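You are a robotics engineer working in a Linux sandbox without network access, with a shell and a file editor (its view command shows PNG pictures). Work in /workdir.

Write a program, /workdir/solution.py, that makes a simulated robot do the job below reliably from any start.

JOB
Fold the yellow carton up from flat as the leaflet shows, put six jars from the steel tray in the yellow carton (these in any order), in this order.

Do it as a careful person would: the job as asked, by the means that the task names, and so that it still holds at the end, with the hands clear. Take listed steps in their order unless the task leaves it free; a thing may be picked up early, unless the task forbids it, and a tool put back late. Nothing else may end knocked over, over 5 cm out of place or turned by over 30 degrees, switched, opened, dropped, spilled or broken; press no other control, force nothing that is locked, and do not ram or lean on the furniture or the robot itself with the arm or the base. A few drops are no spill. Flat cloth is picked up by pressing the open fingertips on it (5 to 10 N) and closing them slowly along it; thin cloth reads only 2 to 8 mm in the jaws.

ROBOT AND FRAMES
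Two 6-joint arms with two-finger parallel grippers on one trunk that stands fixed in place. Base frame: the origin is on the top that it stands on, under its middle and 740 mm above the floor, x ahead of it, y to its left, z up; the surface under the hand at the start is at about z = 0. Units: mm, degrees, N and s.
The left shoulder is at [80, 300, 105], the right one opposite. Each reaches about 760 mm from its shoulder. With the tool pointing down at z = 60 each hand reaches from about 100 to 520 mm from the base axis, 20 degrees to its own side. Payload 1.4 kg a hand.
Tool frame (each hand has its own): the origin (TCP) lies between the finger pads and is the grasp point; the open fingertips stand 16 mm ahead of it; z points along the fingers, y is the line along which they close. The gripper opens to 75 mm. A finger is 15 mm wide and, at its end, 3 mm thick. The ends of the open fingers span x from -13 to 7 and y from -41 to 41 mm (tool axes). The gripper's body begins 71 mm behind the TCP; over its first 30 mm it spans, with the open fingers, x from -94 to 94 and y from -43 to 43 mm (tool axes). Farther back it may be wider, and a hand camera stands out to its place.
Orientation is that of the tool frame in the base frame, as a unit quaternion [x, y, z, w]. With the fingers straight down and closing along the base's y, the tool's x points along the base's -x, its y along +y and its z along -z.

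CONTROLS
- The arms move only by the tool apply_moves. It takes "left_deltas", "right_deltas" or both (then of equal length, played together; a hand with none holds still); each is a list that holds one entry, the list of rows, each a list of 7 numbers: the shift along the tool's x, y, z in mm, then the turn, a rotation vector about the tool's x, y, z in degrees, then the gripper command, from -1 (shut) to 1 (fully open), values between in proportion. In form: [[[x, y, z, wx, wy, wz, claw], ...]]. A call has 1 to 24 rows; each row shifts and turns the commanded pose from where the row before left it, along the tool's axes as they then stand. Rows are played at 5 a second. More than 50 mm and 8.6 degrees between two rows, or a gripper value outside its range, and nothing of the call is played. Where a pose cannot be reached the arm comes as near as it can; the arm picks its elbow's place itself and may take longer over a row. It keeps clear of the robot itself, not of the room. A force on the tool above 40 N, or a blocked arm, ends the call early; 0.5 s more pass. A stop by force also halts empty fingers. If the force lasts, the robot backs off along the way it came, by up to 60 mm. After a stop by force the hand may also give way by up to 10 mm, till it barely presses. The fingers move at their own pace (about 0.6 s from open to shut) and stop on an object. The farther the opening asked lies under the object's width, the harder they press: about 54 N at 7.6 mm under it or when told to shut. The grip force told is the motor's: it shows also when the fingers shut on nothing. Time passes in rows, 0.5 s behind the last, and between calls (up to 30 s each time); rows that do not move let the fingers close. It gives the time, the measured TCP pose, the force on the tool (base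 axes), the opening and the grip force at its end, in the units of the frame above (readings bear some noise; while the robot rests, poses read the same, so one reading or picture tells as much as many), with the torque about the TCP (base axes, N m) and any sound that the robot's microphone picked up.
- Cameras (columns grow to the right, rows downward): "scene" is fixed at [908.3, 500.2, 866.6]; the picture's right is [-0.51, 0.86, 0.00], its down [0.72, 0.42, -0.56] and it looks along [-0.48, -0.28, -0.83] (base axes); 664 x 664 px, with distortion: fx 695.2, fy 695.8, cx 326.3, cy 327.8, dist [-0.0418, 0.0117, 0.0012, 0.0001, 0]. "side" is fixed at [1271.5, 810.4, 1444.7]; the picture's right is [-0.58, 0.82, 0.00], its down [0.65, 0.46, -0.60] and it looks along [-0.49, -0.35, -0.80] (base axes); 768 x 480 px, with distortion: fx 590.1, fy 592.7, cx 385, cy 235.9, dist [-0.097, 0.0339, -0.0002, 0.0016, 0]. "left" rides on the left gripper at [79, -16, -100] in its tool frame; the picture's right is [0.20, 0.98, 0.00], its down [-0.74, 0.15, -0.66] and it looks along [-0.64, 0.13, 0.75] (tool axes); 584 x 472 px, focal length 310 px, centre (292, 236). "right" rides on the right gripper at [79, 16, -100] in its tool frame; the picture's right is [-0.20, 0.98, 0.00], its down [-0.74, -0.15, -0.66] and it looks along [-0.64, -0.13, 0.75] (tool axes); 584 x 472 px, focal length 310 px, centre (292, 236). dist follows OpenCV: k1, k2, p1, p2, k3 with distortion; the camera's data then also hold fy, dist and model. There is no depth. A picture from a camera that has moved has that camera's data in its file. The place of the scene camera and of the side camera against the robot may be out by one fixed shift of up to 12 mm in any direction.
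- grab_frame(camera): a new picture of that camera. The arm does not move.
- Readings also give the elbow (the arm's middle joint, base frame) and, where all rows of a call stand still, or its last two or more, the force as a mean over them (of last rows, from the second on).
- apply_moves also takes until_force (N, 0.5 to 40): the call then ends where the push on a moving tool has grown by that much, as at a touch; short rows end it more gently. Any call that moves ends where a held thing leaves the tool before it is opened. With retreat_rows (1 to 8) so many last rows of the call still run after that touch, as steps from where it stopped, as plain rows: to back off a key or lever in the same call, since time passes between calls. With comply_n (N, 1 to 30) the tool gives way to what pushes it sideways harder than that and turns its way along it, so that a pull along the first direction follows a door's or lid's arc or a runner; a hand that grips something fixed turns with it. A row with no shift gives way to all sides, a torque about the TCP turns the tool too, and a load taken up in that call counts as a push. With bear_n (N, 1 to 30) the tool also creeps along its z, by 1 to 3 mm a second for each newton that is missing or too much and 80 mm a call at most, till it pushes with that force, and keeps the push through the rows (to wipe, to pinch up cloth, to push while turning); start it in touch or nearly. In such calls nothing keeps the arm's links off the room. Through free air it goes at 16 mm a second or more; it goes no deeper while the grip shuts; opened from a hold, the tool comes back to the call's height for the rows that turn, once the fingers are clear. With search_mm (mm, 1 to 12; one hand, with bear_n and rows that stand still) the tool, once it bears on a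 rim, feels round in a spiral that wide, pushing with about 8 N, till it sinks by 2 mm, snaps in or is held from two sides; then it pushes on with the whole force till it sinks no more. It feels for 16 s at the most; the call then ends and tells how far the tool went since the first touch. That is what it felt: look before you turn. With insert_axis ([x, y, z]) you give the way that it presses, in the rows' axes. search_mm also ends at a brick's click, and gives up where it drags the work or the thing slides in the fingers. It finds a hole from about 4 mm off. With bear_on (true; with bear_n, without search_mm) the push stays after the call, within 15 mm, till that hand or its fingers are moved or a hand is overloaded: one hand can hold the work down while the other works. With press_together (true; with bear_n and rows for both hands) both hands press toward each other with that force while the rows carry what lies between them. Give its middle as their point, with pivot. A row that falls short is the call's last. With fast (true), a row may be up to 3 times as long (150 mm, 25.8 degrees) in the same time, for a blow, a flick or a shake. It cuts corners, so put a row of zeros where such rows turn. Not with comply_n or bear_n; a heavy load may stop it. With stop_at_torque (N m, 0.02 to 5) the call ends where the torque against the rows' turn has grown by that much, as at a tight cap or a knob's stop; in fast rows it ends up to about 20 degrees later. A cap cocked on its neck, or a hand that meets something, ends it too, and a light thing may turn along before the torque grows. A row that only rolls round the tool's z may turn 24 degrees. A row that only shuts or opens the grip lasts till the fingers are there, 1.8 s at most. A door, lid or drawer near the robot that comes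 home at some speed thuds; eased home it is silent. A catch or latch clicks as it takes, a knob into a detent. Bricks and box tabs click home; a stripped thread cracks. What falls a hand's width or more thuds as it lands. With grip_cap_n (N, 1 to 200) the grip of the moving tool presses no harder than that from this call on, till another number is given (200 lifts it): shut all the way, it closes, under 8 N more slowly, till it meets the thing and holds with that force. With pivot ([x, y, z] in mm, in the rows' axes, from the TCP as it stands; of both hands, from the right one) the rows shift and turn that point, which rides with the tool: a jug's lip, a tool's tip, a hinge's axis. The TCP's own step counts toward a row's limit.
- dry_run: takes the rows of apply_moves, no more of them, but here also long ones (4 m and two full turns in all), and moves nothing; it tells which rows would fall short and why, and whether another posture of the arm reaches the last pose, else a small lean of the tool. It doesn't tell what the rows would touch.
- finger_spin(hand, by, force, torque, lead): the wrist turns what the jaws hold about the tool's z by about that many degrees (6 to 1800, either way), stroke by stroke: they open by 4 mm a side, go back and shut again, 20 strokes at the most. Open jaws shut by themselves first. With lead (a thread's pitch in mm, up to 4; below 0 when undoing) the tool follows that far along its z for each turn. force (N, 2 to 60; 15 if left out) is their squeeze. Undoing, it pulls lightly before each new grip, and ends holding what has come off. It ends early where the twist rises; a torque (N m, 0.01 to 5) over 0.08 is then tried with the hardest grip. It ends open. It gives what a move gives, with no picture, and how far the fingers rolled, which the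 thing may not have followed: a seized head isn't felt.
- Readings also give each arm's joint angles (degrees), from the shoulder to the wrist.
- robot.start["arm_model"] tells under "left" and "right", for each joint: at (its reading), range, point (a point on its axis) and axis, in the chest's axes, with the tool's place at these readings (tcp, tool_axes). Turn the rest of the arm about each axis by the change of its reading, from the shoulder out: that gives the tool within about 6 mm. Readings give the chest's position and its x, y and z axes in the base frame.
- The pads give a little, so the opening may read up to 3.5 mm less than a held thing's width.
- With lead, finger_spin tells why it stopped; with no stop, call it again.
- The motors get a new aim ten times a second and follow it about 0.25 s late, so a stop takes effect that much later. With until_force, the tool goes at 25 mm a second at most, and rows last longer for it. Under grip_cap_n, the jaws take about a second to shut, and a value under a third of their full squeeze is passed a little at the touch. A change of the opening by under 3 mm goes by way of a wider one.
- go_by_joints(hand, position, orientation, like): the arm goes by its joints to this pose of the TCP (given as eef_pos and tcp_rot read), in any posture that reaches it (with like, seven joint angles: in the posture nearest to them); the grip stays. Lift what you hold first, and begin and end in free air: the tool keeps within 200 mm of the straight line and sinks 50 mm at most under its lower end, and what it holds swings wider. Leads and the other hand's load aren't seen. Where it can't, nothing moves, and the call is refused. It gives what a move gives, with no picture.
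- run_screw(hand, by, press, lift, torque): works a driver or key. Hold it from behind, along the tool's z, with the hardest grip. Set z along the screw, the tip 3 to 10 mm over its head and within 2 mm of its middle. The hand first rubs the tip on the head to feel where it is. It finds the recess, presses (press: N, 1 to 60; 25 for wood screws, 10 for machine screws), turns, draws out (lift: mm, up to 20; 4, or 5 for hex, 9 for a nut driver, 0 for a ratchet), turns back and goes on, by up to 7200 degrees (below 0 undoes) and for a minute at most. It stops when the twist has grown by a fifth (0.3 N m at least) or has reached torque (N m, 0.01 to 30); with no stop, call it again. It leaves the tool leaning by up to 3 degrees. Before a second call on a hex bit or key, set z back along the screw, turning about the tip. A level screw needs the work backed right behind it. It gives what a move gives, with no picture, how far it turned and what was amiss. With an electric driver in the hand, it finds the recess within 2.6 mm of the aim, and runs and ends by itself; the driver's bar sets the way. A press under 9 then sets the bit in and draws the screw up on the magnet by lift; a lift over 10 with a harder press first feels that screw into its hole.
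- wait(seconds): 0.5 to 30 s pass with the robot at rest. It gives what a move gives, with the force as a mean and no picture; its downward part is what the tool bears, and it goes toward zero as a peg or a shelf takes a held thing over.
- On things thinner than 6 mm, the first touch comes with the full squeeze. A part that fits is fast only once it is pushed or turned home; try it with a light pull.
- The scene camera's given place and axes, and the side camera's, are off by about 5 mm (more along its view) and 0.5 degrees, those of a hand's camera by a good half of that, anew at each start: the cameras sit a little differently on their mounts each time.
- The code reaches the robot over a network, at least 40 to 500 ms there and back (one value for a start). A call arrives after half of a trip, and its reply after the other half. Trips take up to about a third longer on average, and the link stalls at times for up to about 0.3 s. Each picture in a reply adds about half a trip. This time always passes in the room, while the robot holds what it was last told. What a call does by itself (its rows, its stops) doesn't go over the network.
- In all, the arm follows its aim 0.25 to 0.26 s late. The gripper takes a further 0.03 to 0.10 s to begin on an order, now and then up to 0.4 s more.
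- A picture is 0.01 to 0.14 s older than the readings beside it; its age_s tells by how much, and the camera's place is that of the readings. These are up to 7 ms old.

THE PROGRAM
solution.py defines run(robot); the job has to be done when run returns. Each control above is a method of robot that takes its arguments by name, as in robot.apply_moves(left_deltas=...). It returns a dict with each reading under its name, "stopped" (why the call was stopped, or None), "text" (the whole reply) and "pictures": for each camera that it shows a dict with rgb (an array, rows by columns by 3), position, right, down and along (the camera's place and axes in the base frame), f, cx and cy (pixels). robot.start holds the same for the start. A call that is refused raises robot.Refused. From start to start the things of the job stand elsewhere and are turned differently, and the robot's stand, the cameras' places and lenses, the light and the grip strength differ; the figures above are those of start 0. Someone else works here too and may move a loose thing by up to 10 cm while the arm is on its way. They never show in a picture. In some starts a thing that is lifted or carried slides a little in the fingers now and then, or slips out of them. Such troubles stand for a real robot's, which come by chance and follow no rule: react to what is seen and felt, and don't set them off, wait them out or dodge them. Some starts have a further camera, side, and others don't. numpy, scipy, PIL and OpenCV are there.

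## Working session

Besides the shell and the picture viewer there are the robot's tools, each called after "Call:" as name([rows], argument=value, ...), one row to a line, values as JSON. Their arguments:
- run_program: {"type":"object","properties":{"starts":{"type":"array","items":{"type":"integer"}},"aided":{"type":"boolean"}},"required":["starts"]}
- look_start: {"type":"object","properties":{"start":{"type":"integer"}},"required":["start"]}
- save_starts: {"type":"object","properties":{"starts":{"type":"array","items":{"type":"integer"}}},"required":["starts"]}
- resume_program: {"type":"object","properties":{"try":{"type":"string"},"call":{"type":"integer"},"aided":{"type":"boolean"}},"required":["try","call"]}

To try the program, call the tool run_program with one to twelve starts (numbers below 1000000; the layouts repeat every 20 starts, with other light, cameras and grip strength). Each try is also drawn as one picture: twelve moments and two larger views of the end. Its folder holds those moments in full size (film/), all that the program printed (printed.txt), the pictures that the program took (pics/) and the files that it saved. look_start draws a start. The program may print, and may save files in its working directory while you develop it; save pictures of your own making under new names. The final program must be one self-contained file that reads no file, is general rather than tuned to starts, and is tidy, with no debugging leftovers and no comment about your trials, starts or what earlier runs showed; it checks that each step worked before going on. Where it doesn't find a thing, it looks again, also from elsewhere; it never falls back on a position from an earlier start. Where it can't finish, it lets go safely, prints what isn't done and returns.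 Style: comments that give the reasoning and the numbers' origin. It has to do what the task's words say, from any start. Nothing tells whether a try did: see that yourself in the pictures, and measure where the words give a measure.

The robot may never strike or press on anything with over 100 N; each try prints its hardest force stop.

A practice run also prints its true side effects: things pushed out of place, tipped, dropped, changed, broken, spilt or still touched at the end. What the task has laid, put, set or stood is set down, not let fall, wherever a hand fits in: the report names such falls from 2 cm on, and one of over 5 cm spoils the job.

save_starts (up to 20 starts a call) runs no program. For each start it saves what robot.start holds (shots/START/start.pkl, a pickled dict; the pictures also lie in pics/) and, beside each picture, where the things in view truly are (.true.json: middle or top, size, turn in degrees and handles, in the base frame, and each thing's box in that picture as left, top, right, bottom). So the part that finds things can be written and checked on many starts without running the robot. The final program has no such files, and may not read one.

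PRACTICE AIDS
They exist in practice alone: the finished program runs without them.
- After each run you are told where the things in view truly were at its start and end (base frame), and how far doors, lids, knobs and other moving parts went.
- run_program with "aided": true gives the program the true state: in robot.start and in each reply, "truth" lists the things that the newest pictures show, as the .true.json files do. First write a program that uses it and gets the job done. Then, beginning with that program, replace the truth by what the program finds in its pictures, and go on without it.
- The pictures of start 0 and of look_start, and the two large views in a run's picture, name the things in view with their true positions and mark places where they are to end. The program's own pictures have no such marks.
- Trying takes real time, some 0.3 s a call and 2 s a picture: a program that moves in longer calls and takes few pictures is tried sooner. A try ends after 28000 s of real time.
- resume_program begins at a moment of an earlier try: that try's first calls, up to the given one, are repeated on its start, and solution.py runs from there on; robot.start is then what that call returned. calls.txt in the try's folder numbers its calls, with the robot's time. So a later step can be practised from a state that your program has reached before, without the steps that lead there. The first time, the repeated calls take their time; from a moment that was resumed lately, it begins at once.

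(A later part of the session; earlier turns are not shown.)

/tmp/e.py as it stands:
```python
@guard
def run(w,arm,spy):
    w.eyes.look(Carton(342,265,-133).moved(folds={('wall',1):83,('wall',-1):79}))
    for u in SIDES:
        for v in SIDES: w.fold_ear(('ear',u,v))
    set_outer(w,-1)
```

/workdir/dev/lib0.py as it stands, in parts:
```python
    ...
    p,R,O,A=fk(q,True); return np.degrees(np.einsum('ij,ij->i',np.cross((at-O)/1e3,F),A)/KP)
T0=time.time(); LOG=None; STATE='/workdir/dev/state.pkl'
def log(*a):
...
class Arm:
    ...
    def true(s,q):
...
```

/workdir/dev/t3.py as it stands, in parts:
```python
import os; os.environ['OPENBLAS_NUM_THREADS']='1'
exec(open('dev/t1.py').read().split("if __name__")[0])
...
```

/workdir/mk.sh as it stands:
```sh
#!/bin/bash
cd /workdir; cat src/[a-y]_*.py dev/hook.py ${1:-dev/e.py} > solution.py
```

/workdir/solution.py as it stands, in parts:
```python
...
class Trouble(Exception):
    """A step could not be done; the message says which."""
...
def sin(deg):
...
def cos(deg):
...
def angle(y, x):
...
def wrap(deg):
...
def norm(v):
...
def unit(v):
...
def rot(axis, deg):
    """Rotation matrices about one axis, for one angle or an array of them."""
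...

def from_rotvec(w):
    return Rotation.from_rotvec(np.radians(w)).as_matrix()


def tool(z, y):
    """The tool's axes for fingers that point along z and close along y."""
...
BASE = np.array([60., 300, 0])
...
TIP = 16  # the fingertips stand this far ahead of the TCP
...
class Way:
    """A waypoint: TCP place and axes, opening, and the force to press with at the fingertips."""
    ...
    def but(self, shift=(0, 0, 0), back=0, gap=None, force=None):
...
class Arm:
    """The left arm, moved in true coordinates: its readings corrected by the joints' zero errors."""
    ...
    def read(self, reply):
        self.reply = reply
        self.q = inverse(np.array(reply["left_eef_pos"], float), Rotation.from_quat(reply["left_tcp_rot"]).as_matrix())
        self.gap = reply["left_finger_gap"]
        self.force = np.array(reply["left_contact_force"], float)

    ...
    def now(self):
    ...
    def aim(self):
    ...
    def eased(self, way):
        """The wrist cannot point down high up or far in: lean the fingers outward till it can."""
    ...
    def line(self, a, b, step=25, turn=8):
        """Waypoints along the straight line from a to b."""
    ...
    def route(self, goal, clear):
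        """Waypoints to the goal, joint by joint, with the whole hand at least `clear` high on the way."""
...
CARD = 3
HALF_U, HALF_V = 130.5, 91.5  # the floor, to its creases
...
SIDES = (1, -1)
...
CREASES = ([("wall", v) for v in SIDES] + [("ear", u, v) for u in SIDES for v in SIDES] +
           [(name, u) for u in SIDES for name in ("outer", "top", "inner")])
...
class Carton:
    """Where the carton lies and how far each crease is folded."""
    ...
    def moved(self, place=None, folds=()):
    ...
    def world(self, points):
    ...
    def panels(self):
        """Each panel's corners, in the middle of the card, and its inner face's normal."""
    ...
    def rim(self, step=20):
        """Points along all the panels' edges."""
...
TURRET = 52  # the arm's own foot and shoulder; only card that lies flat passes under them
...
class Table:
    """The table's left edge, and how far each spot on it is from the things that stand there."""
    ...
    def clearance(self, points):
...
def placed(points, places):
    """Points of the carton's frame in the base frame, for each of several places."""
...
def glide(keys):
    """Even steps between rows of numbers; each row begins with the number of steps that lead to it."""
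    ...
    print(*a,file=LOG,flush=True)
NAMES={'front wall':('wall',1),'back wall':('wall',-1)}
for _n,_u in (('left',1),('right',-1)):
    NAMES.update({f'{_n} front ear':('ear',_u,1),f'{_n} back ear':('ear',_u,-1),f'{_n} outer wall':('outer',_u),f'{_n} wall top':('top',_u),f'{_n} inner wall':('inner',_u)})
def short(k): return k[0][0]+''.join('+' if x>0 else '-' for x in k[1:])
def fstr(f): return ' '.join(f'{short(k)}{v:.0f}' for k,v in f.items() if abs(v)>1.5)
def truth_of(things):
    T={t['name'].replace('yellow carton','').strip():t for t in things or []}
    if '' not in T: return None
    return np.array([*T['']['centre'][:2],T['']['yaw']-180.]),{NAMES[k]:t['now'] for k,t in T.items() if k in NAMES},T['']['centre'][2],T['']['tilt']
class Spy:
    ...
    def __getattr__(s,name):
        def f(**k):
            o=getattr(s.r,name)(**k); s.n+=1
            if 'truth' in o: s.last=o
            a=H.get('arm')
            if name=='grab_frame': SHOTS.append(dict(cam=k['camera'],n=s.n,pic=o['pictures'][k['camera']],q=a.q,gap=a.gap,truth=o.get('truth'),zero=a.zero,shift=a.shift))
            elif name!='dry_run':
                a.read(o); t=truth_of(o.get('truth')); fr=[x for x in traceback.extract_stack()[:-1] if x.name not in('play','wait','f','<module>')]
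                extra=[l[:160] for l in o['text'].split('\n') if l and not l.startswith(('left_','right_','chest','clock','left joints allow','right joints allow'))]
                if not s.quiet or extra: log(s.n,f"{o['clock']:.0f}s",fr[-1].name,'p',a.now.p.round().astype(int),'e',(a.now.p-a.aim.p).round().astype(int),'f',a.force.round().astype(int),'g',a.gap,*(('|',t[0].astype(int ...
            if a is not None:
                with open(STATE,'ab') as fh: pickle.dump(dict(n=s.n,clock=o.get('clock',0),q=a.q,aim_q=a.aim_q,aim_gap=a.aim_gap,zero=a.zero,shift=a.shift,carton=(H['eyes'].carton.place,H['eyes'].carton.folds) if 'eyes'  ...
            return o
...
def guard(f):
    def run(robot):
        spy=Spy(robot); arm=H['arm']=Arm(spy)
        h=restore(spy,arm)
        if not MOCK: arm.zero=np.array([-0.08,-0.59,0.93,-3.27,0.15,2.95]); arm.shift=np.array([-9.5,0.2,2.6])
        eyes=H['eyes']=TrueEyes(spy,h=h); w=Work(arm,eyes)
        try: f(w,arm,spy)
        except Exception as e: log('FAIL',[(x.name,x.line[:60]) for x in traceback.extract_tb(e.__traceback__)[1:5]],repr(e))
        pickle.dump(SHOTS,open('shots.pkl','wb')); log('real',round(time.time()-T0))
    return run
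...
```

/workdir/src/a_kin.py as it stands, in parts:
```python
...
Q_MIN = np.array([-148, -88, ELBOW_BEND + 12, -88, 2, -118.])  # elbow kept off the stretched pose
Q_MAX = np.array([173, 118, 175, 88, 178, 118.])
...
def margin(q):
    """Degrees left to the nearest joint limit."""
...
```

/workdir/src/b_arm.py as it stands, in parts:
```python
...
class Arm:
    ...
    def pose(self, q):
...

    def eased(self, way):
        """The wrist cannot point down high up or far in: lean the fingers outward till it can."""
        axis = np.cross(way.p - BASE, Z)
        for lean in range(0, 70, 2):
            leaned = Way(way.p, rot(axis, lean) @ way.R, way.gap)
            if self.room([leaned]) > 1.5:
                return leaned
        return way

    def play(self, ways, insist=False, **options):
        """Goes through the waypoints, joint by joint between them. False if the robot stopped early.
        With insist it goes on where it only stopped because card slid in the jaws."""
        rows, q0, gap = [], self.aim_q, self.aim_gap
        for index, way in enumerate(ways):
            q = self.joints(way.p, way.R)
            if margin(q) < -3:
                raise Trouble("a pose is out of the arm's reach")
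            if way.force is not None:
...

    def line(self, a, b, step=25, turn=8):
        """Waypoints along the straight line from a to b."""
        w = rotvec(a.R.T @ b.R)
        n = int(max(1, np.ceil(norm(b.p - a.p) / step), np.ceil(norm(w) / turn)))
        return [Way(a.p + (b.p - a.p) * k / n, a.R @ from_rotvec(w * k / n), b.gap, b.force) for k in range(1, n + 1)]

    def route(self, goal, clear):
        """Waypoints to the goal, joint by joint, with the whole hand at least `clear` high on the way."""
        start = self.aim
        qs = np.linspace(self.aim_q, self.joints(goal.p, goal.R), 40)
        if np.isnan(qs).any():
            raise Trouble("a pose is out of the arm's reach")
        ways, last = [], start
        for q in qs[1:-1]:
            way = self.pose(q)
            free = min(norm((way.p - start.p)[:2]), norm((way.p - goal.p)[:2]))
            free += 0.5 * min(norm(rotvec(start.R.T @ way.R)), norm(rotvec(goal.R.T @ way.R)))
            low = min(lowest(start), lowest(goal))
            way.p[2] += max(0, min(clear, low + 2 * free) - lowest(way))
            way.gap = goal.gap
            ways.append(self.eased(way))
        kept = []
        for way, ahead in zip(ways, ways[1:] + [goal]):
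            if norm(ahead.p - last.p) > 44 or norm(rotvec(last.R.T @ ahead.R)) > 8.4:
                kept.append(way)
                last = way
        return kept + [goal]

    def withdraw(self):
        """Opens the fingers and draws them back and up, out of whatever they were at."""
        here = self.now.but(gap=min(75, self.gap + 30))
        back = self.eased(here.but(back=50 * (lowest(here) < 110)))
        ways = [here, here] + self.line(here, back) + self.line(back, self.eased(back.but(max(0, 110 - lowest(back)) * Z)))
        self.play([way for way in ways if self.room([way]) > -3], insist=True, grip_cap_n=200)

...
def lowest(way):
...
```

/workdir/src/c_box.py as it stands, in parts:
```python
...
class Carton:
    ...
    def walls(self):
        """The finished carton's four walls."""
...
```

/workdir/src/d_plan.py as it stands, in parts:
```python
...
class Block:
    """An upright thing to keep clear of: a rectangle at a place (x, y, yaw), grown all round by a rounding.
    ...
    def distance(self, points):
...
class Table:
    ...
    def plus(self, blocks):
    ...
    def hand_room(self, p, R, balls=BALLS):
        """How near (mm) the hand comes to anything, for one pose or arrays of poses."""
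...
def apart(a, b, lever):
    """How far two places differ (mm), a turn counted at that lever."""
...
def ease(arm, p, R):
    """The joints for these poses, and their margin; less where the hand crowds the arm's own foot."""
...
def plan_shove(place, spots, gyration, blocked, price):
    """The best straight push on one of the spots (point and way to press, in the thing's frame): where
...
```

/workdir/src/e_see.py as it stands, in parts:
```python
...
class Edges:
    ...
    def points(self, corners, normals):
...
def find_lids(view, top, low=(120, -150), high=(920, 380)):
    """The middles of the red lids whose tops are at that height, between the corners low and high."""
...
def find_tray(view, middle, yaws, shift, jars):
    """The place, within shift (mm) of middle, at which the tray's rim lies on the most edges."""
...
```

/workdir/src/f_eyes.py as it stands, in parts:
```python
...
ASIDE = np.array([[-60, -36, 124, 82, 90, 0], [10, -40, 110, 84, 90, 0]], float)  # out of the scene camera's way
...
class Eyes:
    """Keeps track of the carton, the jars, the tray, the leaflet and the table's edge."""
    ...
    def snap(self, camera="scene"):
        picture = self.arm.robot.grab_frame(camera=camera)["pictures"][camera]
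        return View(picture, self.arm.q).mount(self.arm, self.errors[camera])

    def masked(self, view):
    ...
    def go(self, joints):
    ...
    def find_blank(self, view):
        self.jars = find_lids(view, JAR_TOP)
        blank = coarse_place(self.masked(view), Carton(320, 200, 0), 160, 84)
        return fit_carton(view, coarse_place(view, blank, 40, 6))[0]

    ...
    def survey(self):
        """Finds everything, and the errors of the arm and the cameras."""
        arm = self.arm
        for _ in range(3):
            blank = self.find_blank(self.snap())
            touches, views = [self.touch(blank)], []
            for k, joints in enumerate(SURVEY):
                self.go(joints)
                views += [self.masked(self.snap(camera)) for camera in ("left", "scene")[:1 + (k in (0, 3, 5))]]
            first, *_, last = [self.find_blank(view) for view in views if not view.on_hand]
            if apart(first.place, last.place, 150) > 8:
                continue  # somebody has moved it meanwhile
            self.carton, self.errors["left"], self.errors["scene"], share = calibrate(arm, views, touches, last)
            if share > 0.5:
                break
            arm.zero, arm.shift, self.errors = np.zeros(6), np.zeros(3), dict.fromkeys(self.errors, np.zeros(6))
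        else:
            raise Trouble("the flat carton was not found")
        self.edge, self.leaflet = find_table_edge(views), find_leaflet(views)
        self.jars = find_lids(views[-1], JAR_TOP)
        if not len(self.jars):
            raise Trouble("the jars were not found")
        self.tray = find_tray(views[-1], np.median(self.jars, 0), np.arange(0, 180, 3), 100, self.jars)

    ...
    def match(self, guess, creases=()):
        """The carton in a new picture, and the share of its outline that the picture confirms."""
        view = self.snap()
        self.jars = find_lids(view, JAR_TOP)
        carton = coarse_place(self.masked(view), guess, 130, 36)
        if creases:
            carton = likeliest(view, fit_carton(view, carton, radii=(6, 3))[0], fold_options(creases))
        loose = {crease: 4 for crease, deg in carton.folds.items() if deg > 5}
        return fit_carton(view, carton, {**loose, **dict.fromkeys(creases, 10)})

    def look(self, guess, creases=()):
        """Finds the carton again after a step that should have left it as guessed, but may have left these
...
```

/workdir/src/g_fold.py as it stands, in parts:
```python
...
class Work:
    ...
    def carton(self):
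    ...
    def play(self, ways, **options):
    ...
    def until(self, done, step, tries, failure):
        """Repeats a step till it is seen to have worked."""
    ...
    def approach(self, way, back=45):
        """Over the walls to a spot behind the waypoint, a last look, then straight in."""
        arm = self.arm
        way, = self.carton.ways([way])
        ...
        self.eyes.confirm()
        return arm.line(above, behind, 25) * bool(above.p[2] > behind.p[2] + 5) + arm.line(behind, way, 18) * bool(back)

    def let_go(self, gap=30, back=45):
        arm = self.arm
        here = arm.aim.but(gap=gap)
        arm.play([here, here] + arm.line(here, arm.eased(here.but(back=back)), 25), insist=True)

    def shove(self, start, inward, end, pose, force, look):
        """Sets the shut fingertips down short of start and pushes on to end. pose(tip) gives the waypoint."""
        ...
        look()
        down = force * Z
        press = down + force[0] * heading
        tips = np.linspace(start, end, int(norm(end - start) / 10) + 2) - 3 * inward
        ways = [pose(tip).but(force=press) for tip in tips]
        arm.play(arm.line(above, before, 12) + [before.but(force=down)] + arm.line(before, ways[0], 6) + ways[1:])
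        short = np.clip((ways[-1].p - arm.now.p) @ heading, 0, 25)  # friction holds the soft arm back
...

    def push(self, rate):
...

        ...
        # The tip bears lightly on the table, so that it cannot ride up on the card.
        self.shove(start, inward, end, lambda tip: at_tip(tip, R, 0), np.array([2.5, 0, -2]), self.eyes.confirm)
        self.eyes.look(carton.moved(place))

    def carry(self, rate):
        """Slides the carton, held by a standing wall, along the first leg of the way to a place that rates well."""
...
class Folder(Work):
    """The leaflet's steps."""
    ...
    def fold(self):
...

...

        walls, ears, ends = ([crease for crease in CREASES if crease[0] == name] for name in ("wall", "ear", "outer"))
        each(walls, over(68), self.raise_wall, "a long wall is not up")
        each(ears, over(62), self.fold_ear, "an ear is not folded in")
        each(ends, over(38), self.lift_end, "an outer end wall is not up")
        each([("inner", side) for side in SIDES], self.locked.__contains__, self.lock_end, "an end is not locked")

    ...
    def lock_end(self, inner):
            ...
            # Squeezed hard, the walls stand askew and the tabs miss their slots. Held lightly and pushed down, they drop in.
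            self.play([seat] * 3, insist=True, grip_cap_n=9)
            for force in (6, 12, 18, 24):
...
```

```bash
cd /workdir; python3 - <<'E'
s=open('src/g_fold.py').read()
s=s.replace("def shove(self, start, inward, end, pose, force, look):","def shove(self, start, inward, end, pose, down, drag, check):")
s=s.replace('''        look()
        down = force * Z
        press = down + force[0] * heading
''','''        check()
        press = drag * heading - down * Z
''').replace("[before.but(force=down)]","[before.but(force=-down * Z)]").replace("np.array([2.5, 0, -2]), self.eyes.confirm)","2, 2.5, self.eyes.confirm)")
open('src/g_fold.py','w').write(s)
E
cat > src/h_jars.py <<'E'
# ---------------------------------------------------------------- the jars

GRIP_HEIGHT = 84  # over a jar's foot: on its lid and neck, so that it hangs upright
SLOTS = np.array([[u, v, 0] for u in (-78, 0, 78) for v in (-42, 42)], float)  # even room to walls and neighbours
EASY_REACH = 635  # further from the arm's axis, the hand lies so flat that its camera meets the carton's wall
JAR_HULL = np.array([[JAR_RADIUS * cos(a), JAR_RADIUS * sin(a), z - GRIP_HEIGHT] for a in range(0, 360, 45) for z in (0, 50)])
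TRAY_RIM = np.vstack([np.linspace(a, b, 8) for a, b in zip(TRAY_CORNERS, np.roll(TRAY_CORNERS, 1, 0))])


def radius(points):
    return norm(points[..., :2] - BASE[:2])


def bearing(point):
    return angle(point[1] - BASE[1], point[0] - BASE[0])


def jar_way(spot, foot, heading, tilt, gap=0):
    """The grip on an upright jar whose foot is that high; the fingers lean out by tilt, toward heading."""
    out = rot(Z, heading) @ X
    return Way([*spot[:2], foot + GRIP_HEIGHT], tool(out * sin(tilt) - Z * cos(tilt), np.cross(Z, out)), gap)


def tray_stance(tips, sign):
    """Poses that put the shut tips there, leaning out no more than the reach asks, the camera to one side."""
    out = unit((tips - BASE) * [1, 1, 0])
    tilt = np.clip((radius(tips) - 430) * 0.225, 8, 62)[..., None]
    z, y = out * sin(tilt) - Z * cos(tilt), sign * (out * cos(tilt) + Z * sin(tilt))
    return tips - TIP * z, np.stack([np.cross(y, z), y, z], -1)


class Packer(Work):
    """Puts the jars in the finished carton."""

    def pack(self):
        self.until(lambda: self.loading_rating(self.carton.place[None])[0][0] < 500,
                   lambda: self.carry(self.loading_rating), 4, "the carton is not set down where it can be filled")
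        self.take_stock(tray=True)
        home = self.eyes.tray
        try:
            self.until(lambda: len(self.packed()) == 6, self.next_jar, 16, "not all six jars are in the carton")
        finally:
            self.until(lambda: apart(self.eyes.tray, home, 80) < 28, lambda: self.return_tray(home), 4,
                       "the tray is not back in its place")

    def loading_rating(self, places):
        """Wholly on the table, clear of the arm's foot, and short of where the tray will be drawn to."""
        reaches = radius(self.eyes.jars) if len(self.eyes.jars) else np.array([EASY_REACH])
        limit = max(385, reaches.min() - max(0, reaches.max() - EASY_REACH) - 100)
        corners = placed(self.carton.panels()["floor",][0], places)
        faults = [2 * (corners[..., 1].max(1) - self.eyes.edge + 8), radius(corners).max(1) - limit,
                  225 - radius(placed(SLOTS, places)).min(1), 0.5 * (40 - self.table().room(self.carton.rim(), places))]
        return (np.maximum(faults, 0) ** 2).sum(0), np.zeros(len(places), int)

    def inside(self, place, half):
        """Which of the jars stand within that rectangle."""
        return Block(place, half).distance(np.c_[self.eyes.jars, np.zeros(len(self.eyes.jars))]) < -10

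    def packed(self):
        return self.eyes.jars[self.inside(self.carton.place, (HALF_U, HALF_V))]

    def waiting(self):
        return self.eyes.jars[~self.inside(self.carton.place, (HALF_U, HALF_V))]

    def take_stock(self, tray=False):
        """Finds the carton and all the jars, and the tray if asked; the arm steps aside while a jar is missing."""
        eyes = self.eyes
        eyes.look(self.carton)
        for joints in ASIDE:
            if len(eyes.jars) < 6:
                eyes.go(joints)
                eyes.look(self.carton)
        if tray:
            eyes.tray = find_tray(eyes.view, eyes.tray[:2], eyes.tray[2] + np.arange(-36, 37, 2), 110, self.waiting())

    def next_jar(self):
        waiting = self.waiting()
        if not len(waiting):
            self.take_stock()
            raise Trouble("a jar is not to be seen")
        on_tray = self.eyes.jars[self.inside(self.eyes.tray, TRAY)]
        if len(on_tray) and radius(on_tray).max() > EASY_REACH + 15:
            self.draw_tray(on_tray)
        else:
            self.move_jar(waiting[radius(waiting).argmin()])

    # ------------------------------------------------------------ the tray, whose far jars are out of reach

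    def slide_tray(self, inside, price):
        """One straight push of a fingertip on the tray's rim, from inside or from outside."""
        arm, eyes = self.arm, self.eyes
        fixed = Table(eyes.edge, eyes.table(False).blocks[:2] + self.carton.walls() + [TURRET])
        everything = eyes.table(False).plus(self.carton.walls())
        half = TRAY - (6 if inside else 2)  # the rim slopes
        spots = [(np.array([u, side * half[1], 4]), side * Y) for side in SIDES for u in (-115, -65, -43, -20, 0, 20, 43, 65, 115)]
        spots += [(np.array([side * half[0], v, 4]), side * X) for side in SIDES for v in (-70, -22, 0, 22, 70)]
        spots = [(spot, outward if inside else -outward) for spot, outward in spots]

        def stances(tips):
            options = []
            for sign in SIDES:
                p, R = tray_stance(tips, sign)
                room = np.minimum(3 * ease(arm, p, R)[1], fixed.hand_room(p, R))
                room[0] = min(room[0], everything.hand_room(p[0], R[0]), everything.clearance(tips[0]))
                options.append((sign, np.minimum(room, fixed.clearance(tips) - 8)))
            return max(options, key=lambda option: (np.append(option[1] < 7, True).argmax(), option[1].min()))

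        def blocked(track, tips, inward):
            rims = placed(TRAY_RIM, track)
            room = np.minimum(fixed.clearance(rims).min(1), eyes.edge + 30 - rims[..., 1].max(1))
            return (room < min(15, room[0] - 3)) | (stances(np.vstack([tips[0] - 14 * inward, tips[1:]]))[1] < 7)

        start, inward, end, place = plan_shove(eyes.tray, spots, 90, blocked, price)
        sign = stances(np.linspace(start - 14 * inward, end, 8))[0]

        def check():
            seen = find_tray(eyes.masked(eyes.snap()), eyes.tray[:2], eyes.tray[2] + np.arange(-24, 25, 3), 110, self.waiting())
            if apart(seen, eyes.tray, 80) > 25:
                self.take_stock(tray=True)
                raise Trouble("the tray has been moved")

        # Drawing, the tip bears on the tray's floor, so that it cannot ride up over the rim.
        self.shove(start, inward, end, lambda tip: Way(*tray_stance(tip, sign), 0), 5 * inside, 5 if inside else 1.5, check)
        eyes.tray = place
        self.take_stock(tray=True)

    def draw_tray(self, jars):
        tray = self.eyes.tray
        own = np.c_[jars - tray[:2], np.zeros(len(jars))] @ rot(Z, tray[2])
        self.slide_tray(True, lambda track: 10 * np.maximum(0, radius(placed(own, track)).max(1) - EASY_REACH + 10) +
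                        3 * abs(wrap(track[:, 2] - tray[2])))

    def return_tray(self, home):
        self.take_stock(tray=True)
        if apart(self.eyes.tray, home, 80) >= 28:
            self.slide_tray(False, lambda track: 10 * apart(track, home, 80))

    # ------------------------------------------------------------ one jar

    def room(self, table, ways, loaded=False):
        """The least room (mm, or 3 for each degree to a joint's limit) along these waypoints."""
        p, R = np.array([way.p for way in ways]), np.array([way.R for way in ways])
        half = max(ways[0].gap, 53) / 2 + 4
        fingers = np.array([(x, side * half, z, 4) for side in SIDES for x, z in ((4, 12), (-6, 12), (4, -20), (-30, -20))])
        room = min(3 * ease(self.arm, p, R)[1].min(), table.hand_room(p, R, np.vstack([BALLS, fingers])).min())
        return min(room, table.clearance(p[:, None] + JAR_HULL).min()) if loaded else room

    def passage(self, table, tilt, jar, heading, slot, final):
        """The way from just over the jar's place to over its slot, as low as the things between allow; and its room."""
        options = []
        lifted = jar - 14 * unit(jar - BASE[:2])
        for foot in (76, 124):
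            for climb in (0.25, 0.45, 0.7):
                ways = [jar_way(lifted + (slot - lifted) * share, 32 + (foot - 32) * min(1, share / climb),
                                heading + (final - heading) * share, tilt) for share in np.linspace(0, 1, 13)]
                options.append((min(15, self.room(table, ways, True)), ways))
        return max(options, key=lambda option: option[0])

    def plan_jar(self, jar):
        """The grip for a jar, the way to a free slot, and the pose that sets it down there."""
        table = self.eyes.table(but=jar).plus(self.carton.walls() + [TURRET])
        foot = JAR_TOP - 100 if Block(self.eyes.tray, TRAY).distance(np.r_[jar, 0]) < 0 else 0
        slots = [slot[:2] for slot in self.carton.world(SLOTS) if np.all(norm(self.packed() - slot[:2]) > 58)]
        best = 0, None
        for tilt in range(15, 61, 5):
            grips = [(jar_way(jar, foot, bearing(jar) + turn, tilt, 75), bearing(jar) + turn) for turn in (0, -15, 15, -30, 30)]
            rooms = [min(12, self.room(table, [grip.but(back=back) for back in (0, 35, 70)] + [grip.but(15 * Z)])) for grip, _ in grips]
            (grip, heading), grip_room = grips[np.argmax(rooms)], max(rooms)
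            # Near slots are filled first, with the near jars, which allow the most upright hand.
            for slot in sorted(slots, key=radius) * bool(grip_room > best[0]):
                sets = [(jar_way(slot, CARD, bearing(slot) + turn, tilt, 66), bearing(slot) + turn)
                        for turn in (0, -10, 10, -20, 20, -35, 35, -50, 50)]
                rooms = [min(10, self.room(table, [way, way.but(40 * Z), way.but(20 * Z, back=50)])) for way, _ in sets]
                down, final = sets[np.argmax(rooms)]
                if max(rooms) > best[0]:
                    room, ways = self.passage(table, tilt, jar, heading, slot, final)
                    if min(room, grip_room, max(rooms)) > best[0]:
                        best = min(room, grip_room, max(rooms)), (grip, ways, down)
                if best[0] >= 8:
                    return best[1]
        if best[1] is None:
            raise Trouble("a jar is out of reach")
        return best[1]

    def move_jar(self, jar):
        arm, eyes = self.arm, self.eyes
        grip, passage, down = self.plan_jar(jar)
        above = arm.eased(grip.but(20 * Z, back=70))
        arm.play(arm.route(above, 130))
        lids = find_lids(eyes.snap(), JAR_TOP, jar - 20, jar + 20)
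        if not np.any(norm(lids - jar) < 6):
            self.take_stock(tray=True)
            raise Trouble("a jar has been moved")
        near = grip.but(back=35)
        arm.play(arm.line(above, near))
        sag = np.clip(arm.aim.p - arm.now.p, -12, 12)  # the soft arm rests off its aim
        arm.play(arm.line(near, grip.but(sag), 12) + [grip.but(sag)] + [grip.but(sag, gap=0)] * 3)
        if 44 < arm.gap < 60 and arm.play([grip.but(sag + 14 * Z, gap=0)] + [way.but(sag * Z) for way in passage]) and arm.gap > 44:
            sag = np.clip(arm.aim.p - arm.now.p, -12, 12)
            seated = down.but(sag, gap=0)
            arm.play(arm.line(passage[-1].but(sag), seated.but(12 * Z), 20) + [seated.but(4 * Z), seated.but(force=-4 * Z)])
            here = arm.now.but(gap=66)
            arm.play([here] * 3 + arm.line(here, arm.eased(here.but(25 * Z, back=55)), 15), insist=True)
        else:
            arm.withdraw()
        self.take_stock()


E
cat > src/i_main.py <<'E'
def run(robot):
    arm = Arm(robot)
    eyes = Eyes(arm)
    stage = "The carton is not folded and the jars are not in it"
    try:
        eyes.survey()
        Folder(arm, eyes).fold()
        stage = "The carton is folded, but the job is not finished"
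        Packer(arm, eyes).pack()
    except (Trouble, robot.Refused) as trouble:
        print(f"{stage}: {trouble}.")
        arm.withdraw()
E
sed -i 's/^        view = self.snap()\n        self.jars//' src/f_eyes.py; python3 - <<'E'
s=open('/workdir/src/f_eyes.py').read()
s=s.replace('''        view = self.snap()
        self.jars = find_lids(view, JAR_TOP)
        carton''','''        view = self.view = self.snap()
        self.jars = find_lids(view, JAR_TOP)
        carton''')
open('/workdir/src/f_eyes.py','w').write(s)
E
cat > dev/hook.py <<'E'


# ======== dev hooks
import pickle, os, time, traceback, sys
np.set_printoptions(precision=1, suppress=True, linewidth=200)
T0=time.time(); LOG=None; H={}; cv2.setNumThreads(1)
def log(*a):
    global LOG
    if LOG is None: LOG=open('log.txt','a')
    print(*a,file=LOG,flush=True)
NAMES={'front wall':('wall',1),'back wall':('wall',-1)}
for _n,_u in (('left',1),('right',-1)):
    NAMES.update({f'{_n} front ear':('ear',_u,1),f'{_n} back ear':('ear',_u,-1),f'{_n} outer wall':('outer',_u),f'{_n} wall top':('top',_u),f'{_n} inner wall':('inner',_u)})
def short(k): return k[0][0]+''.join('+' if x>0 else '-' for x in k[1:])
def fstr(f): return ' '.join(f'{short(k)}{f[k]:.0f}' for k in CREASES if k in f and abs(f[k])>2.5)
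def ii(v): return str(np.round(v).astype(int).tolist()).replace(' ','')
def truth_of(things):
    T={t['name'].replace('yellow carton','').strip():t for t in things or []}
    if '' not in T: return None
    return np.array([*T['']['centre'][:2],wrap(T['']['yaw']-180.)]),{NAMES[k]:t['now'] for k,t in T.items() if k in NAMES},T['']['centre'][2],T['']['tilt']
def tstr(t): return f"| {ii(t[0])}"+(f' z{t[2]:.0f}' if t[2]>2.5 else '')+(f' T{t[3]}' if t[3] else '')+' '+fstr(t[1]) if t else ''
def dump(name,o):
    with open(name,'ab') as fh: pickle.dump(o,fh)
def estate():
    e=H.get('eyes'); d={k:v for k,v in vars(e).items() if k not in('arm','view','carton')} if e else {}
    if e and hasattr(e,'carton'): d['carton']=(e.carton.place,e.carton.folds)
    return d
class Spy:
    def __init__(s,r): s.r=r; s.start=r.start; s.n=0; s.last=r.start; s.Refused=getattr(r,'Refused',ZeroDivisionError); s.prev=None
    def __getattr__(s,name):
        def f(**k):
            a=H['arm']; st=dict(n=s.n,aim_q=s.prev,zero=a.zero,shift=a.shift,eyes=estate(),locked=set(getattr(H.get('folder'),'locked',())),home=getattr(H.get('packer'),'home',None))
            dump('state.pkl',st)
            o=getattr(s.r,name)(**k); s.n+=1; s.last=o
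            if name=='grab_frame':
                if 'pictures' in o:
                    p=dict(o['pictures'][k['camera']]); p['rgb']=cv2.imencode('.jpg',p['rgb'][:,:,::-1],[1,97,cv2.IMWRITE_JPEG_SAMPLING_FACTOR,cv2.IMWRITE_JPEG_SAMPLING_FACTOR_444])[1]
                    dump('shots.pkl',dict(st,cam=k['camera'],n=s.n,pic=p,q=a.q,gap=a.gap,truth=o.get('truth')))
            else:
                c=a.clicks; a.read(o); a.clicks=c; s.prev=(a.aim_q,a.aim_gap) if not o['stopped'] else (a.q,a.aim_gap)
                fr=[x for x in traceback.extract_stack()[:-1] if x.name not in('play','wait','f','<module>','<lambda>','g')]
                extra=[l[:110] for l in o['text'].split('\n') if l and not l.startswith(('left_','right_','chest','clock','left joints allow','right joints allow'))]
                log(s.n,f"{o['clock']:.0f}s",fr[-1].name,ii(a.now.p),'e'+ii(a.now.p-a.aim.p),'f'+ii(a.force),f'g{a.gap}',tstr(truth_of(o.get('truth'))),*extra)
            return o
        return f
def wrapm(cls,name,after=None,before=None):
    f=getattr(cls,name)
    def g(self,*a,**k):
        if before: before(self,*a)
        t=time.process_time()
        try: r=f(self,*a,**k)
        except Trouble as e:
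            if not getattr(e,'seen',0): log('  TROUBLE',name,e); e.seen=1
            raise
        if after: after(self,r,time.process_time()-t,*a)
        return r
    setattr(cls,name,g)
def _match(e,r,dt,guess,creases=()):
    c,sh=r; o=H['spy'].last; t=truth_of(o.get('truth')); d=''
    if t:
        off=c.place-t[0]; off[2]=wrap(off[2]); off=off-H.get('off',0)
        d='err'+ii(off)+' '+' '.join(f'{short(k)}:{c.folds[k]-v:.0f}' for k,v in t[1].items() if abs(c.folds[k]-v)>5)
        J=np.array([x['centre'][:2] for x in o['truth'] if x['name']=='jar'])
        if 'packer' in H and len(J) and len(e.jars): d+=' jars '+' '.join(ii(j)+ii(j-J[norm(J-j).argmin()]-H.get('off',np.zeros(3))[:2]) for j in e.jars)+str([(x['centre'],x['tilt']) for x in o['truth'] if x['name']=='jar' and x['tilt']>3] or '')
    log(f'  {H["spy"].n} see',ii(c.place),fstr(c.folds) if creases else '',f'sh{sh:.2f} j{len(e.jars)} moved{ii(c.place-guess.place)} {dt:.1f}s',d)
def _survey(e,r,dt):
    t=truth_of(H['spy'].last.get('truth')) or truth_of(H['spy'].start.get('truth'))
    if t: H['off']=e.off=(e.carton.place-t[0])*[1,1,0]
    log('SURVEY',e.carton.place,'off',H.get('off'),'zero',e.arm.zero,e.arm.shift,e.errors,'edge',round(e.edge),'leaf',e.leaflet,'tray',e.tray,len(e.jars),f'{dt:.1f}s')
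wrapm(Eyes,'match',_match); wrapm(Eyes,'survey',_survey)
for _c,_ns in ((Folder,'raise_wall fold_ear lift_end lock_end'),(Work,'push carry'),(Packer,'draw_tray return_tray move_jar')):
    for _n in _ns.split(): wrapm(_c,_n,before=lambda s,*a,_n=_n: log('>>',_n,*[short(x) if isinstance(x,tuple) else ii(x) if isinstance(x,np.ndarray) and x.ndim==1 else '' for x in a],f'@{H["spy"].n} cpu{time.process_time():.0f}'))
wrapm(Work,'bring',lambda s,r,dt,*a: log('  style',r,'cost',a[0](s.carton.place[None])[0].round()))
wrapm(Packer,'take_stock',lambda s,r,dt,*a: log('  tray',ii(s.eyes.tray),'packed',len(s.packed())))
wrapm(Packer,'plan_jar',lambda s,r,dt,*a: log('  plan tilt',round(np.degrees(np.arccos(-r[0].R[2,2]))),'slot',ii(r[2].p),'top',round(r[1][-1].p[2]),f'{dt:.1f}s'))
wrapm(Work,'shove',before=lambda s,*a: log('  shove',ii(a[0]),ii(a[2])))
def load_all(name):
    L=[]
    with open(name,'rb') as fh:
        try:
            while 1: L.append(pickle.load(fh))
        except EOFError: return L
def run(robot):
    spy=H['spy']=Spy(robot); arm=H['arm']=Arm(spy); eyes=H['eyes']=Eyes(arm); spy.prev=(arm.aim_q,arm.aim_gap)
    try:
        folder=H['folder']=Folder(arm,eyes)
        if spy.start['clock']>0:
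            h=[h for h in load_all(f'/workdir/runs/{RESUME[0]}/state.pkl') if h['n']==RESUME[1]][0]
            spy.n=h['n']; spy.prev=(arm.aim_q,arm.aim_gap)=h['aim_q']; arm.zero,arm.shift=h['zero'],h['shift']; vars(eyes).update(h['eyes']); eyes.carton=Carton(*eyes.carton[0],eyes.carton[1])
            folder.locked=h['locked']|globals().get('LOCKED',set()); H['off']=getattr(eyes,'off',np.zeros(3)); log('resumed',RESUME,ii(arm.now.p-arm.aim.p))
            globals().get('first',lambda *a:0)(arm,eyes,folder)
        else: eyes.survey()
        folder.fold(); log('FOLDED')
        H['packer']=Packer(arm,eyes); H['packer'].pack(); log('DONE')
    except Exception as e:
        log('FAIL',[(x.name,x.lineno) for x in traceback.extract_tb(e.__traceback__)[1:] if x.name not in('g','<lambda>')],repr(e))
    log('real',round(time.time()-T0),'cpu',round(time.process_time()))
E
: > dev/e.py
cat > dev/mock.py <<'E'
# kinematic mock: perfect eyes, things do as planned
import sys,os,pickle,json
os.environ['OPENBLAS_NUM_THREADS']='1'
import numpy as np
from scipy.spatial.transform import Rotation as Rot
src=open('/workdir/solution.py').read()
for st in eval('np.r_['+sys.argv[1]+']'):
    os.makedirs(f'/tmp/mock/{st}',exist_ok=True); os.chdir(f'/tmp/mock/{st}'); os.system('rm -f *')
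    G={}; exec(compile(src,'/workdir/solution.py','exec'),G); G['dump']=lambda *a:0; t0=G['time'].process_time()
    d=pickle.load(open(f'/workdir/shots/{st}/start.pkl','rb')); T=sum([json.load(open(f'/workdir/shots/{st}/pics/000_{c}.true.json'))['things'] for c in ('scene','side')],[])
    E=G['Eyes']; H=G['H']; rng=np.random.default_rng(st+100*int(os.environ.get('SEED',0))); noise=float(os.environ.get('NOISE',0))
    def survey(e):
        e.carton=G['Carton'](*G['truth_of'](T)[0]); e.edge=376; l=[t for t in T if t['name']=='leaflet'][0]; e.leaflet=np.r_[l['centre'][:2],G['wrap'](l['yaw']-180)]
        e.jars=np.unique([t['centre'][:2] for t in T if t['name']=='jar'],axis=0); c,size,a=G['cv2'].minAreaRect(e.jars.astype('f4')); e.tray=np.r_[c,(a+90*(size[0]<size[1]))%180]; e.view=None; e.was=e.tray
        e.go(G['SURVEY'][-1])
    def match(e,guess,creases=()):
        G['log']('  see',G['ii'](guess.place))
        if not np.allclose(e.was,e.tray):
            on=G['Block'](e.was,G['TRAY']).distance(np.c_[e.jars,[0]*6])<0
            e.jars=e.jars.copy(); e.jars[on]=G['placed'](np.c_[e.jars[on]-e.was[:2],[0]*on.sum()]@G['rot']([0,0,1],e.was[2]),e.tray[None])[0,:,:2]; e.was=e.tray
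        if noise and not np.allclose(guess.place,e.carton.place): guess=guess.moved(guess.place+noise*rng.normal(size=3)*[1,1,.6])
        return guess,1
    E.survey=survey; E.match=match; E.snap=lambda e,c=0:0; E.masked=lambda e,v:0
    G['find_tray']=lambda *a:H['eyes'].tray; G['find_lids']=lambda *a:H['eyes'].jars
    class R:
        start=d
        def __init__(s): s.p=np.array(d['left_eef_pos']); s.R=Rot.from_quat(d['left_tcp_rot']).as_matrix(); s.o=dict(d); s.o['text']=''; s.o['stopped']=None; s.held=None
        def apply_moves(s,left_deltas,**k):
            e=H['eyes']
            for r in left_deltas[0]:
                if np.linalg.norm(r[:3])>50 or np.linalg.norm(r[3:6])>8.6: raise RuntimeError(f'row too long {np.round(r,1)}')
                s.p=s.p+s.R@r[:3]; s.R=s.R@G['from_rotvec'](r[3:6]); dist=np.linalg.norm(e.jars-s.p[:2],axis=1)
                if s.held is not None: e.jars=e.jars.copy(); e.jars[s.held]=s.p[:2]
                if r[6]>0: s.held=None
                elif s.held is None and dist.min()<5 and 80<s.p[2]<100: s.held=dist.argmin()
            s.o=dict(s.o); s.o.update({'text':'heard: click' if k.get('grip_cap_n')==9 else '','left_eef_pos':s.p,'left_tcp_rot':Rot.from_matrix(s.R).as_quat(),'left_finger_gap':max(8 if s.held is None else 52,(r[6]+1)*37.5),'clock':s.o['clock']+0.2*len(left_deltas[0])+0.8}); return s.o
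        def wait(s,seconds): s.o['clock']+=seconds; return s.o
    r=R(); G['run'](r)
    t=open('log.txt').read(); L=t.split('\n')
    ab={'push':'P','carry':'C','raise_wall':'w','fold_ear':'e','lift_end':'l','lock_end':'k','draw_tray':'T','return_tray':'R'}
    print(st,f"{r.o['clock']:.0f}s cpu{G['time'].process_time()-t0:.0f}",''.join(ab.get(l.split()[1],'') if l.startswith('>>') else ' '+l.split()[2] if 'plan tilt' in l else '!' if 'TROUBLE' in l else '' for l in L),t[t.find('FAIL'):].split('\n')[0][-230:] if 'FAIL' in t else 'ok',flush=True)
E
./mk.sh; python3 dev/mock.py 0:3
```

```text
0 373s cpu34 wPwCeeCeelClCkCkT 20 25 30 40 40 50R ok
1 192s cpu22 wPwCeeCeelClC!l!l!l!l! FAIL [('fold', 1321), ('each', 1313), ('until', 1201)] Trouble("an outer end wall is not up (a pose is out of the arm's reach)")
2 382s cpu33 wPwCeeCeelClCkCkCT 20 25 30 40 40 50R ok
```

```bash
cd /workdir; (python3 dev/mock.py 3:11 > /tmp/m1 &  python3 dev/mock.py 11:20 > /tmp/m2; wait); cat /tmp/m1 /tmp/m2; grep -A12 'lift_end' /tmp/mock/1/log.txt | sed -n 12,40p
```

```text
3 368s cpu36 wPwCeeCeelClCkCkT 20 25 30 40 40 45R ok
4 73s cpu27 wPPPwC!wC!wC!wC!wC! FAIL [('fold', 1319), ('each', 1313), ('until', 1201)] Trouble('a long wall is not up (there is no room to turn the carton)')
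5 369s cpu33 wPwCeeCeelClC!lkCkT 25 25 30 45 45 50R ok
6 379s cpu40 wPwCeeCeelClCkCkT 25 25 30 45 45 50R ok
7 375s cpu43 wPwCeeCeelClCkCkCT 25 25 30 45 45 50R ok
8 383s cpu42 wPwCeeCeelClCkCkCT 25 25 25 45 45 50R ok
9 387s cpu40 wPwCeeCeelClCkCkCT 20 25 30 40 40 45R ok
10 374s cpu37 wPwCeeCeelClCkCkT 25 25 30 45 45 50R ok
11 402s cpu43 wPPwCeeCeelClCkCkCT 15 15 25 30 45 45RR ok
12 367s cpu37 wPwCeeCeelClCkCkT 25 25 30 40 40 50R ok
13 381s cpu38 wPwCeeCeelClCkCkCT 20 25 30 40 40 45R ok
14 379s cpu41 wPwCeeCeelClCkCkCT 20 25 30 35 40 45R ok
15 381s cpu39 wPwCeeCeelClCkCkCT 20 20 30 30 35 45R ok
16 366s cpu35 wPwCeeCeelClCkCkT 25 30 30 45 45 50R ok
17 367s cpu34 wPwCeeCeelClCkCkT 20 25 30 35 40 50R ok
18 366s cpu36 wPwCeeCeelClCkCkT 25 25 30 45 45 50R ok
19 421s cpu42 wPwCeeCeelClCkCkTTT 20 25 30 35 40 50RRRR! FAIL [('pack', 1526), ('until', 1201)] Trouble('the tray is not back in its place (there is no room to push)')
56 161s bend [231,413,38] e[0,0,0] f[0,-1,0] g8 
57 163s bend [258,367,62] e[0,0,0] f[0,-1,0] g8 
--
>> lift_end o+ @60 cpu52
>> carry  @60 cpu52
61 175s approach [410,312,84] e[0,0,0] f[0,-1,0] g44.0 
  see [320,260,-60]
62 177s carry [405,309,44] e[0,0,0] f[0,-1,0] g8 
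63 182s carry [300,222,47] e[0,0,0] f[0,-1,0] g8 
64 184s let_go [296,216,91] e[0,0,0] f[0,-1,0] g30.0 
  see [360,300,-218]
  style 10 cost [3.]
  TROUBLE lift_end a pose is out of the arm's reach
65 185s withdraw [291,210,141] e[0,0,0] f[0,-1,0] g60.0 
  see [360,300,-218]
>> lift_end o+ @65 cpu55
  style 10 cost [3.]
  TROUBLE lift_end a pose is out of the arm's reach
66 187s withdraw [291,210,141] e[0,0,0] f[0,-1,0] g75.0 
  see [360,300,-218]
>> lift_end o+ @66 cpu55
  style 10 cost [3.]
  TROUBLE lift_end a pose is out of the arm's reach
67 189s withdraw [291,210,141] e[0,0,0] f[0,-1,0] g75.0 
  see [360,300,-218]
>> lift_end o+ @67 cpu56
  style 10 cost [3.]
  TROUBLE lift_end a pose is out of the arm's reach
68 190s withdraw [291,210,141] e[0,0,0] f[0,-1,0] g75.0 
```

```bash
cd /workdir; python3 - <<'E'
s=open('src/b_arm.py').read()
old=s[s.index('    def eased(self, way):'):s.index('    def play(self')]
new='''    def eased(self, way):
        """The wrist cannot point down high up or far out: lean the fingers outward till it can.
        Failing that, the nearest pose that the joints allow."""
        out = unit((way.p - BASE) * [1, 1, 0])
        leans = rot(np.cross(out, Z), np.arange(0, 70, 2)) @ way.R
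        for pull in (0, 25, 50, 100):
            q = self.joints(way.p - pull * out, leans)
            k = np.minimum(margin(q), 1.5).argmax()
            if margin(q[k]) > -30:
                break
        else:
            raise Trouble("a pose is out of the arm's reach")
        return self.pose(np.clip(q[k], Q_MIN + 1, Q_MAX - 1)).but(gap=way.gap)

'''
s=s.replace(old,new)
old=s[s.index('    def line(self, a, b'):s.index('    def route(')]
s=s.replace('''    def route(''','''    def glide(self, a, b, step=25):
        """As line, for free air, where a waypoint may be eased."""
        return [way if self.room([way]) > 0 else self.eased(way) for way in self.line(a, b, step)]

    def route(''')
s=s.replace("ways = [here, here] + self.line(here, back) + self.line(back, self.eased(back.but(max(0, 110 - lowest(back)) * Z)))\n        self.play([way for way in ways if self.room([way]) > -3], insist=True, grip_cap_n=200)",
"up = self.eased(back.but(max(0, 110 - lowest(back)) * Z))\n        self.play([here, here] + self.glide(here, back) + self.glide(back, up), insist=True, grip_cap_n=200)")
open('src/b_arm.py','w').write(s)
s=open('src/g_fold.py').read()
s=s.replace("arm.line(above, behind, 25)","arm.glide(above, behind)").replace("arm.line(behind, way, 18)","arm.glide(behind, way, 18)").replace("arm.line(here, arm.eased(here.but(back=back)), 25)","arm.glide(here, arm.eased(here.but(back=back)))").replace("arm.line(above, before, 12)","arm.glide(above, before, 12)")
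open('src/g_fold.py','w').write(s)
s=open('src/h_jars.py').read()
s=s.replace("arm.line(above, near)","arm.glide(above, near)").replace("arm.line(here, arm.eased(here.but(25 * Z, back=55)), 15)","arm.glide(here, arm.eased(here.but(25 * Z, back=55)), 15)")
open('src/h_jars.py','w').write(s)
E
./mk.sh; python3 dev/mock.py 1,5 & grep -v '^[0-9]' /tmp/mock/4/log.txt | head -24;  grep -v '^[0-9]' /tmp/mock/19/log.txt | grep -A4 '_tray' | grep -v see | head -40;  grep -v '^[0-9]' /tmp/mock/8/log.txt | uniq | tr '\n' ' '; wait
```

```text
>> raise_wall w+ @1 cpu38
>> push  @1 cpu38
  shove [416,47,0] [438,253,0]
  see [285,172,9]
  see [256,269,48]
>> push  @5 cpu41
  shove [150,39,0] [233,66,0]
  see [256,269,48]
  see [288,314,60]
>> push  @8 cpu44
  shove [103,141,0] [111,155,0]
  see [288,314,60]
  see [298,325,59]
  style 55 cost [599.]
  see [298,325,59]
  see [298,325,59]
>> raise_wall w- @19 cpu48
>> carry  @19 cpu48
  TROUBLE carry there is no room to turn the carton
  see [298,325,59]
>> raise_wall w- @20 cpu50
>> carry  @20 cpu51
  TROUBLE carry there is no room to turn the carton
  see [298,325,59]
>> draw_tray  @92 cpu335
  shove [676,232,4] [597,246,4]
  tray [697,140,96] packed 0
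>> draw_tray  @95 cpu337
  shove [662,271,4] [601,356,4]
  tray [656,231,104] packed 0
>> draw_tray  @99 cpu339
  shove [575,190,4] [519,190,4]
  tray [605,221,97] packed 0
>> move_jar [551,303] @103 cpu340
--
>> return_tray [743,103,80] @139 cpu342
  tray [605,221,97] packed 6
  shove [507,252,4] [689,227,4]
--
>> return_tray [743,103,80] @143 cpu344
  tray [774,169,81] packed 6
  shove [727,317,4] [732,269,4]
--
>> return_tray [743,103,80] @147 cpu345
  tray [787,124,84] packed 6
  shove [707,249,4] [723,247,4]
--
>> return_tray [743,103,80] @150 cpu346
  tray [795,118,80] packed 6
  TROUBLE return_tray there is no room to push
FAIL [('pack', 1526), ('until', 1201)] Trouble('the tray is not back in its place (there is no room to push)')
real 43 cpu 347
>> raise_wall w+ @1 cpu180 >> push  @1 cpu181   shove [255,53,0] [282,146,0]   see [293,197,-1]   see [318,290,0]   style 40 cost [252.]   see [318,290,0] >> raise_wall w- @10 cpu185 >> carry  @10 cpu186   see [318,290,0]   see [360,290,-135]   style 21 cost [149.]   see [360,290,-135] >> fold_ear e++ @21 cpu190   style 1 cost [0.]   see [360,290,-135] >> fold_ear e-+ @27 cpu191 >> carry  @27 cpu191   see [360,290,-135]   see [320,280,-97]   style 4 cost [1.]   see [320,280,-97] >> fold_ear e-- @38 cpu195   style 4 cost [0.]   see [320,280,-97] >> fold_ear e+- @44 cpu196   style 1 cost [0.]   see [320,280,-97] >> lift_end o- @50 cpu196 >> carry  @50 cpu196   see [320,280,-97]   see [320,260,-60]   style 10 cost [4.]   see [320,260,-60] >> lift_end o+ @60 cpu199 >> carry  @60 cpu199   see [320,260,-60]   see [400,300,-218]   style 10 cost [1.]   see [400,300,-218] >> lock_end i+ @70 cpu203 >> carry  @70 cpu204   see [400,300,-218]   see [400,220,-270]   style 9 cost [60.]   see [400,220,-270] >> lock_end i- @83 cpu210   style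 0 cost [180.]   see [400,220,-270] FOLDED >> carry  @92 cpu211   see [400,220,-270]   see [360,220,-278]   tray [733,199,77] packed 0 >> draw_tray  @96 cpu214   shove [650,238,4] [541,263,4]   see [360,220,-278]   tray [627,233,83] packed 0 >> move_jar [585,237] @100 cpu217   plan tilt 25 slot [329,303,87] top 160 0.1s   see [360,220,-278]   tray [627,233,83] packed 1 >> move_jar [574,151] @106 cpu217   plan tilt 25 slot [318,225,87] top 160 0.1s   see [360,220,-278]   tray [627,233,83] packed 2 >> move_jar [595,325] @112 cpu217   plan tilt 25 slot [308,148,87] top 208 0.1s   see [360,220,-278]   tray [627,233,83] packed 3 >> move_jar [670,227] @118 cpu218   plan tilt 45 slot [412,292,87] top 160 0.2s   see [360,220,-278]   tray [627,233,83] packed 4 >> move_jar [659,140] @124 cpu218   plan tilt 45 slot [391,137,87] top 160 0.3s   see [360,220,-278]   tray [627,233,83] packed 5 >> move_jar [680,315] @130 cpu219   plan tilt 50 slot [402,215,87] top 160 0.3s   see [360,220,-278]   tray [627,233,83] packed 6 >> return_tray [733,199,77] @136 cpu219   see [360,220,-278]   tray [627,233,83] packed 6   shove [537,264,4] [649,250,4]   see [360,220,-278]   tray [732,204,73] packed 6 DONE real 44 cpu 221 1 390s cpu41 wPwCeeCeelClCkCkCT 15 15 25 25 45 45R ok
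5 367s cpu33 wPwCeeCeelClCkCkT 25 25 30 45 45 50R ok
```

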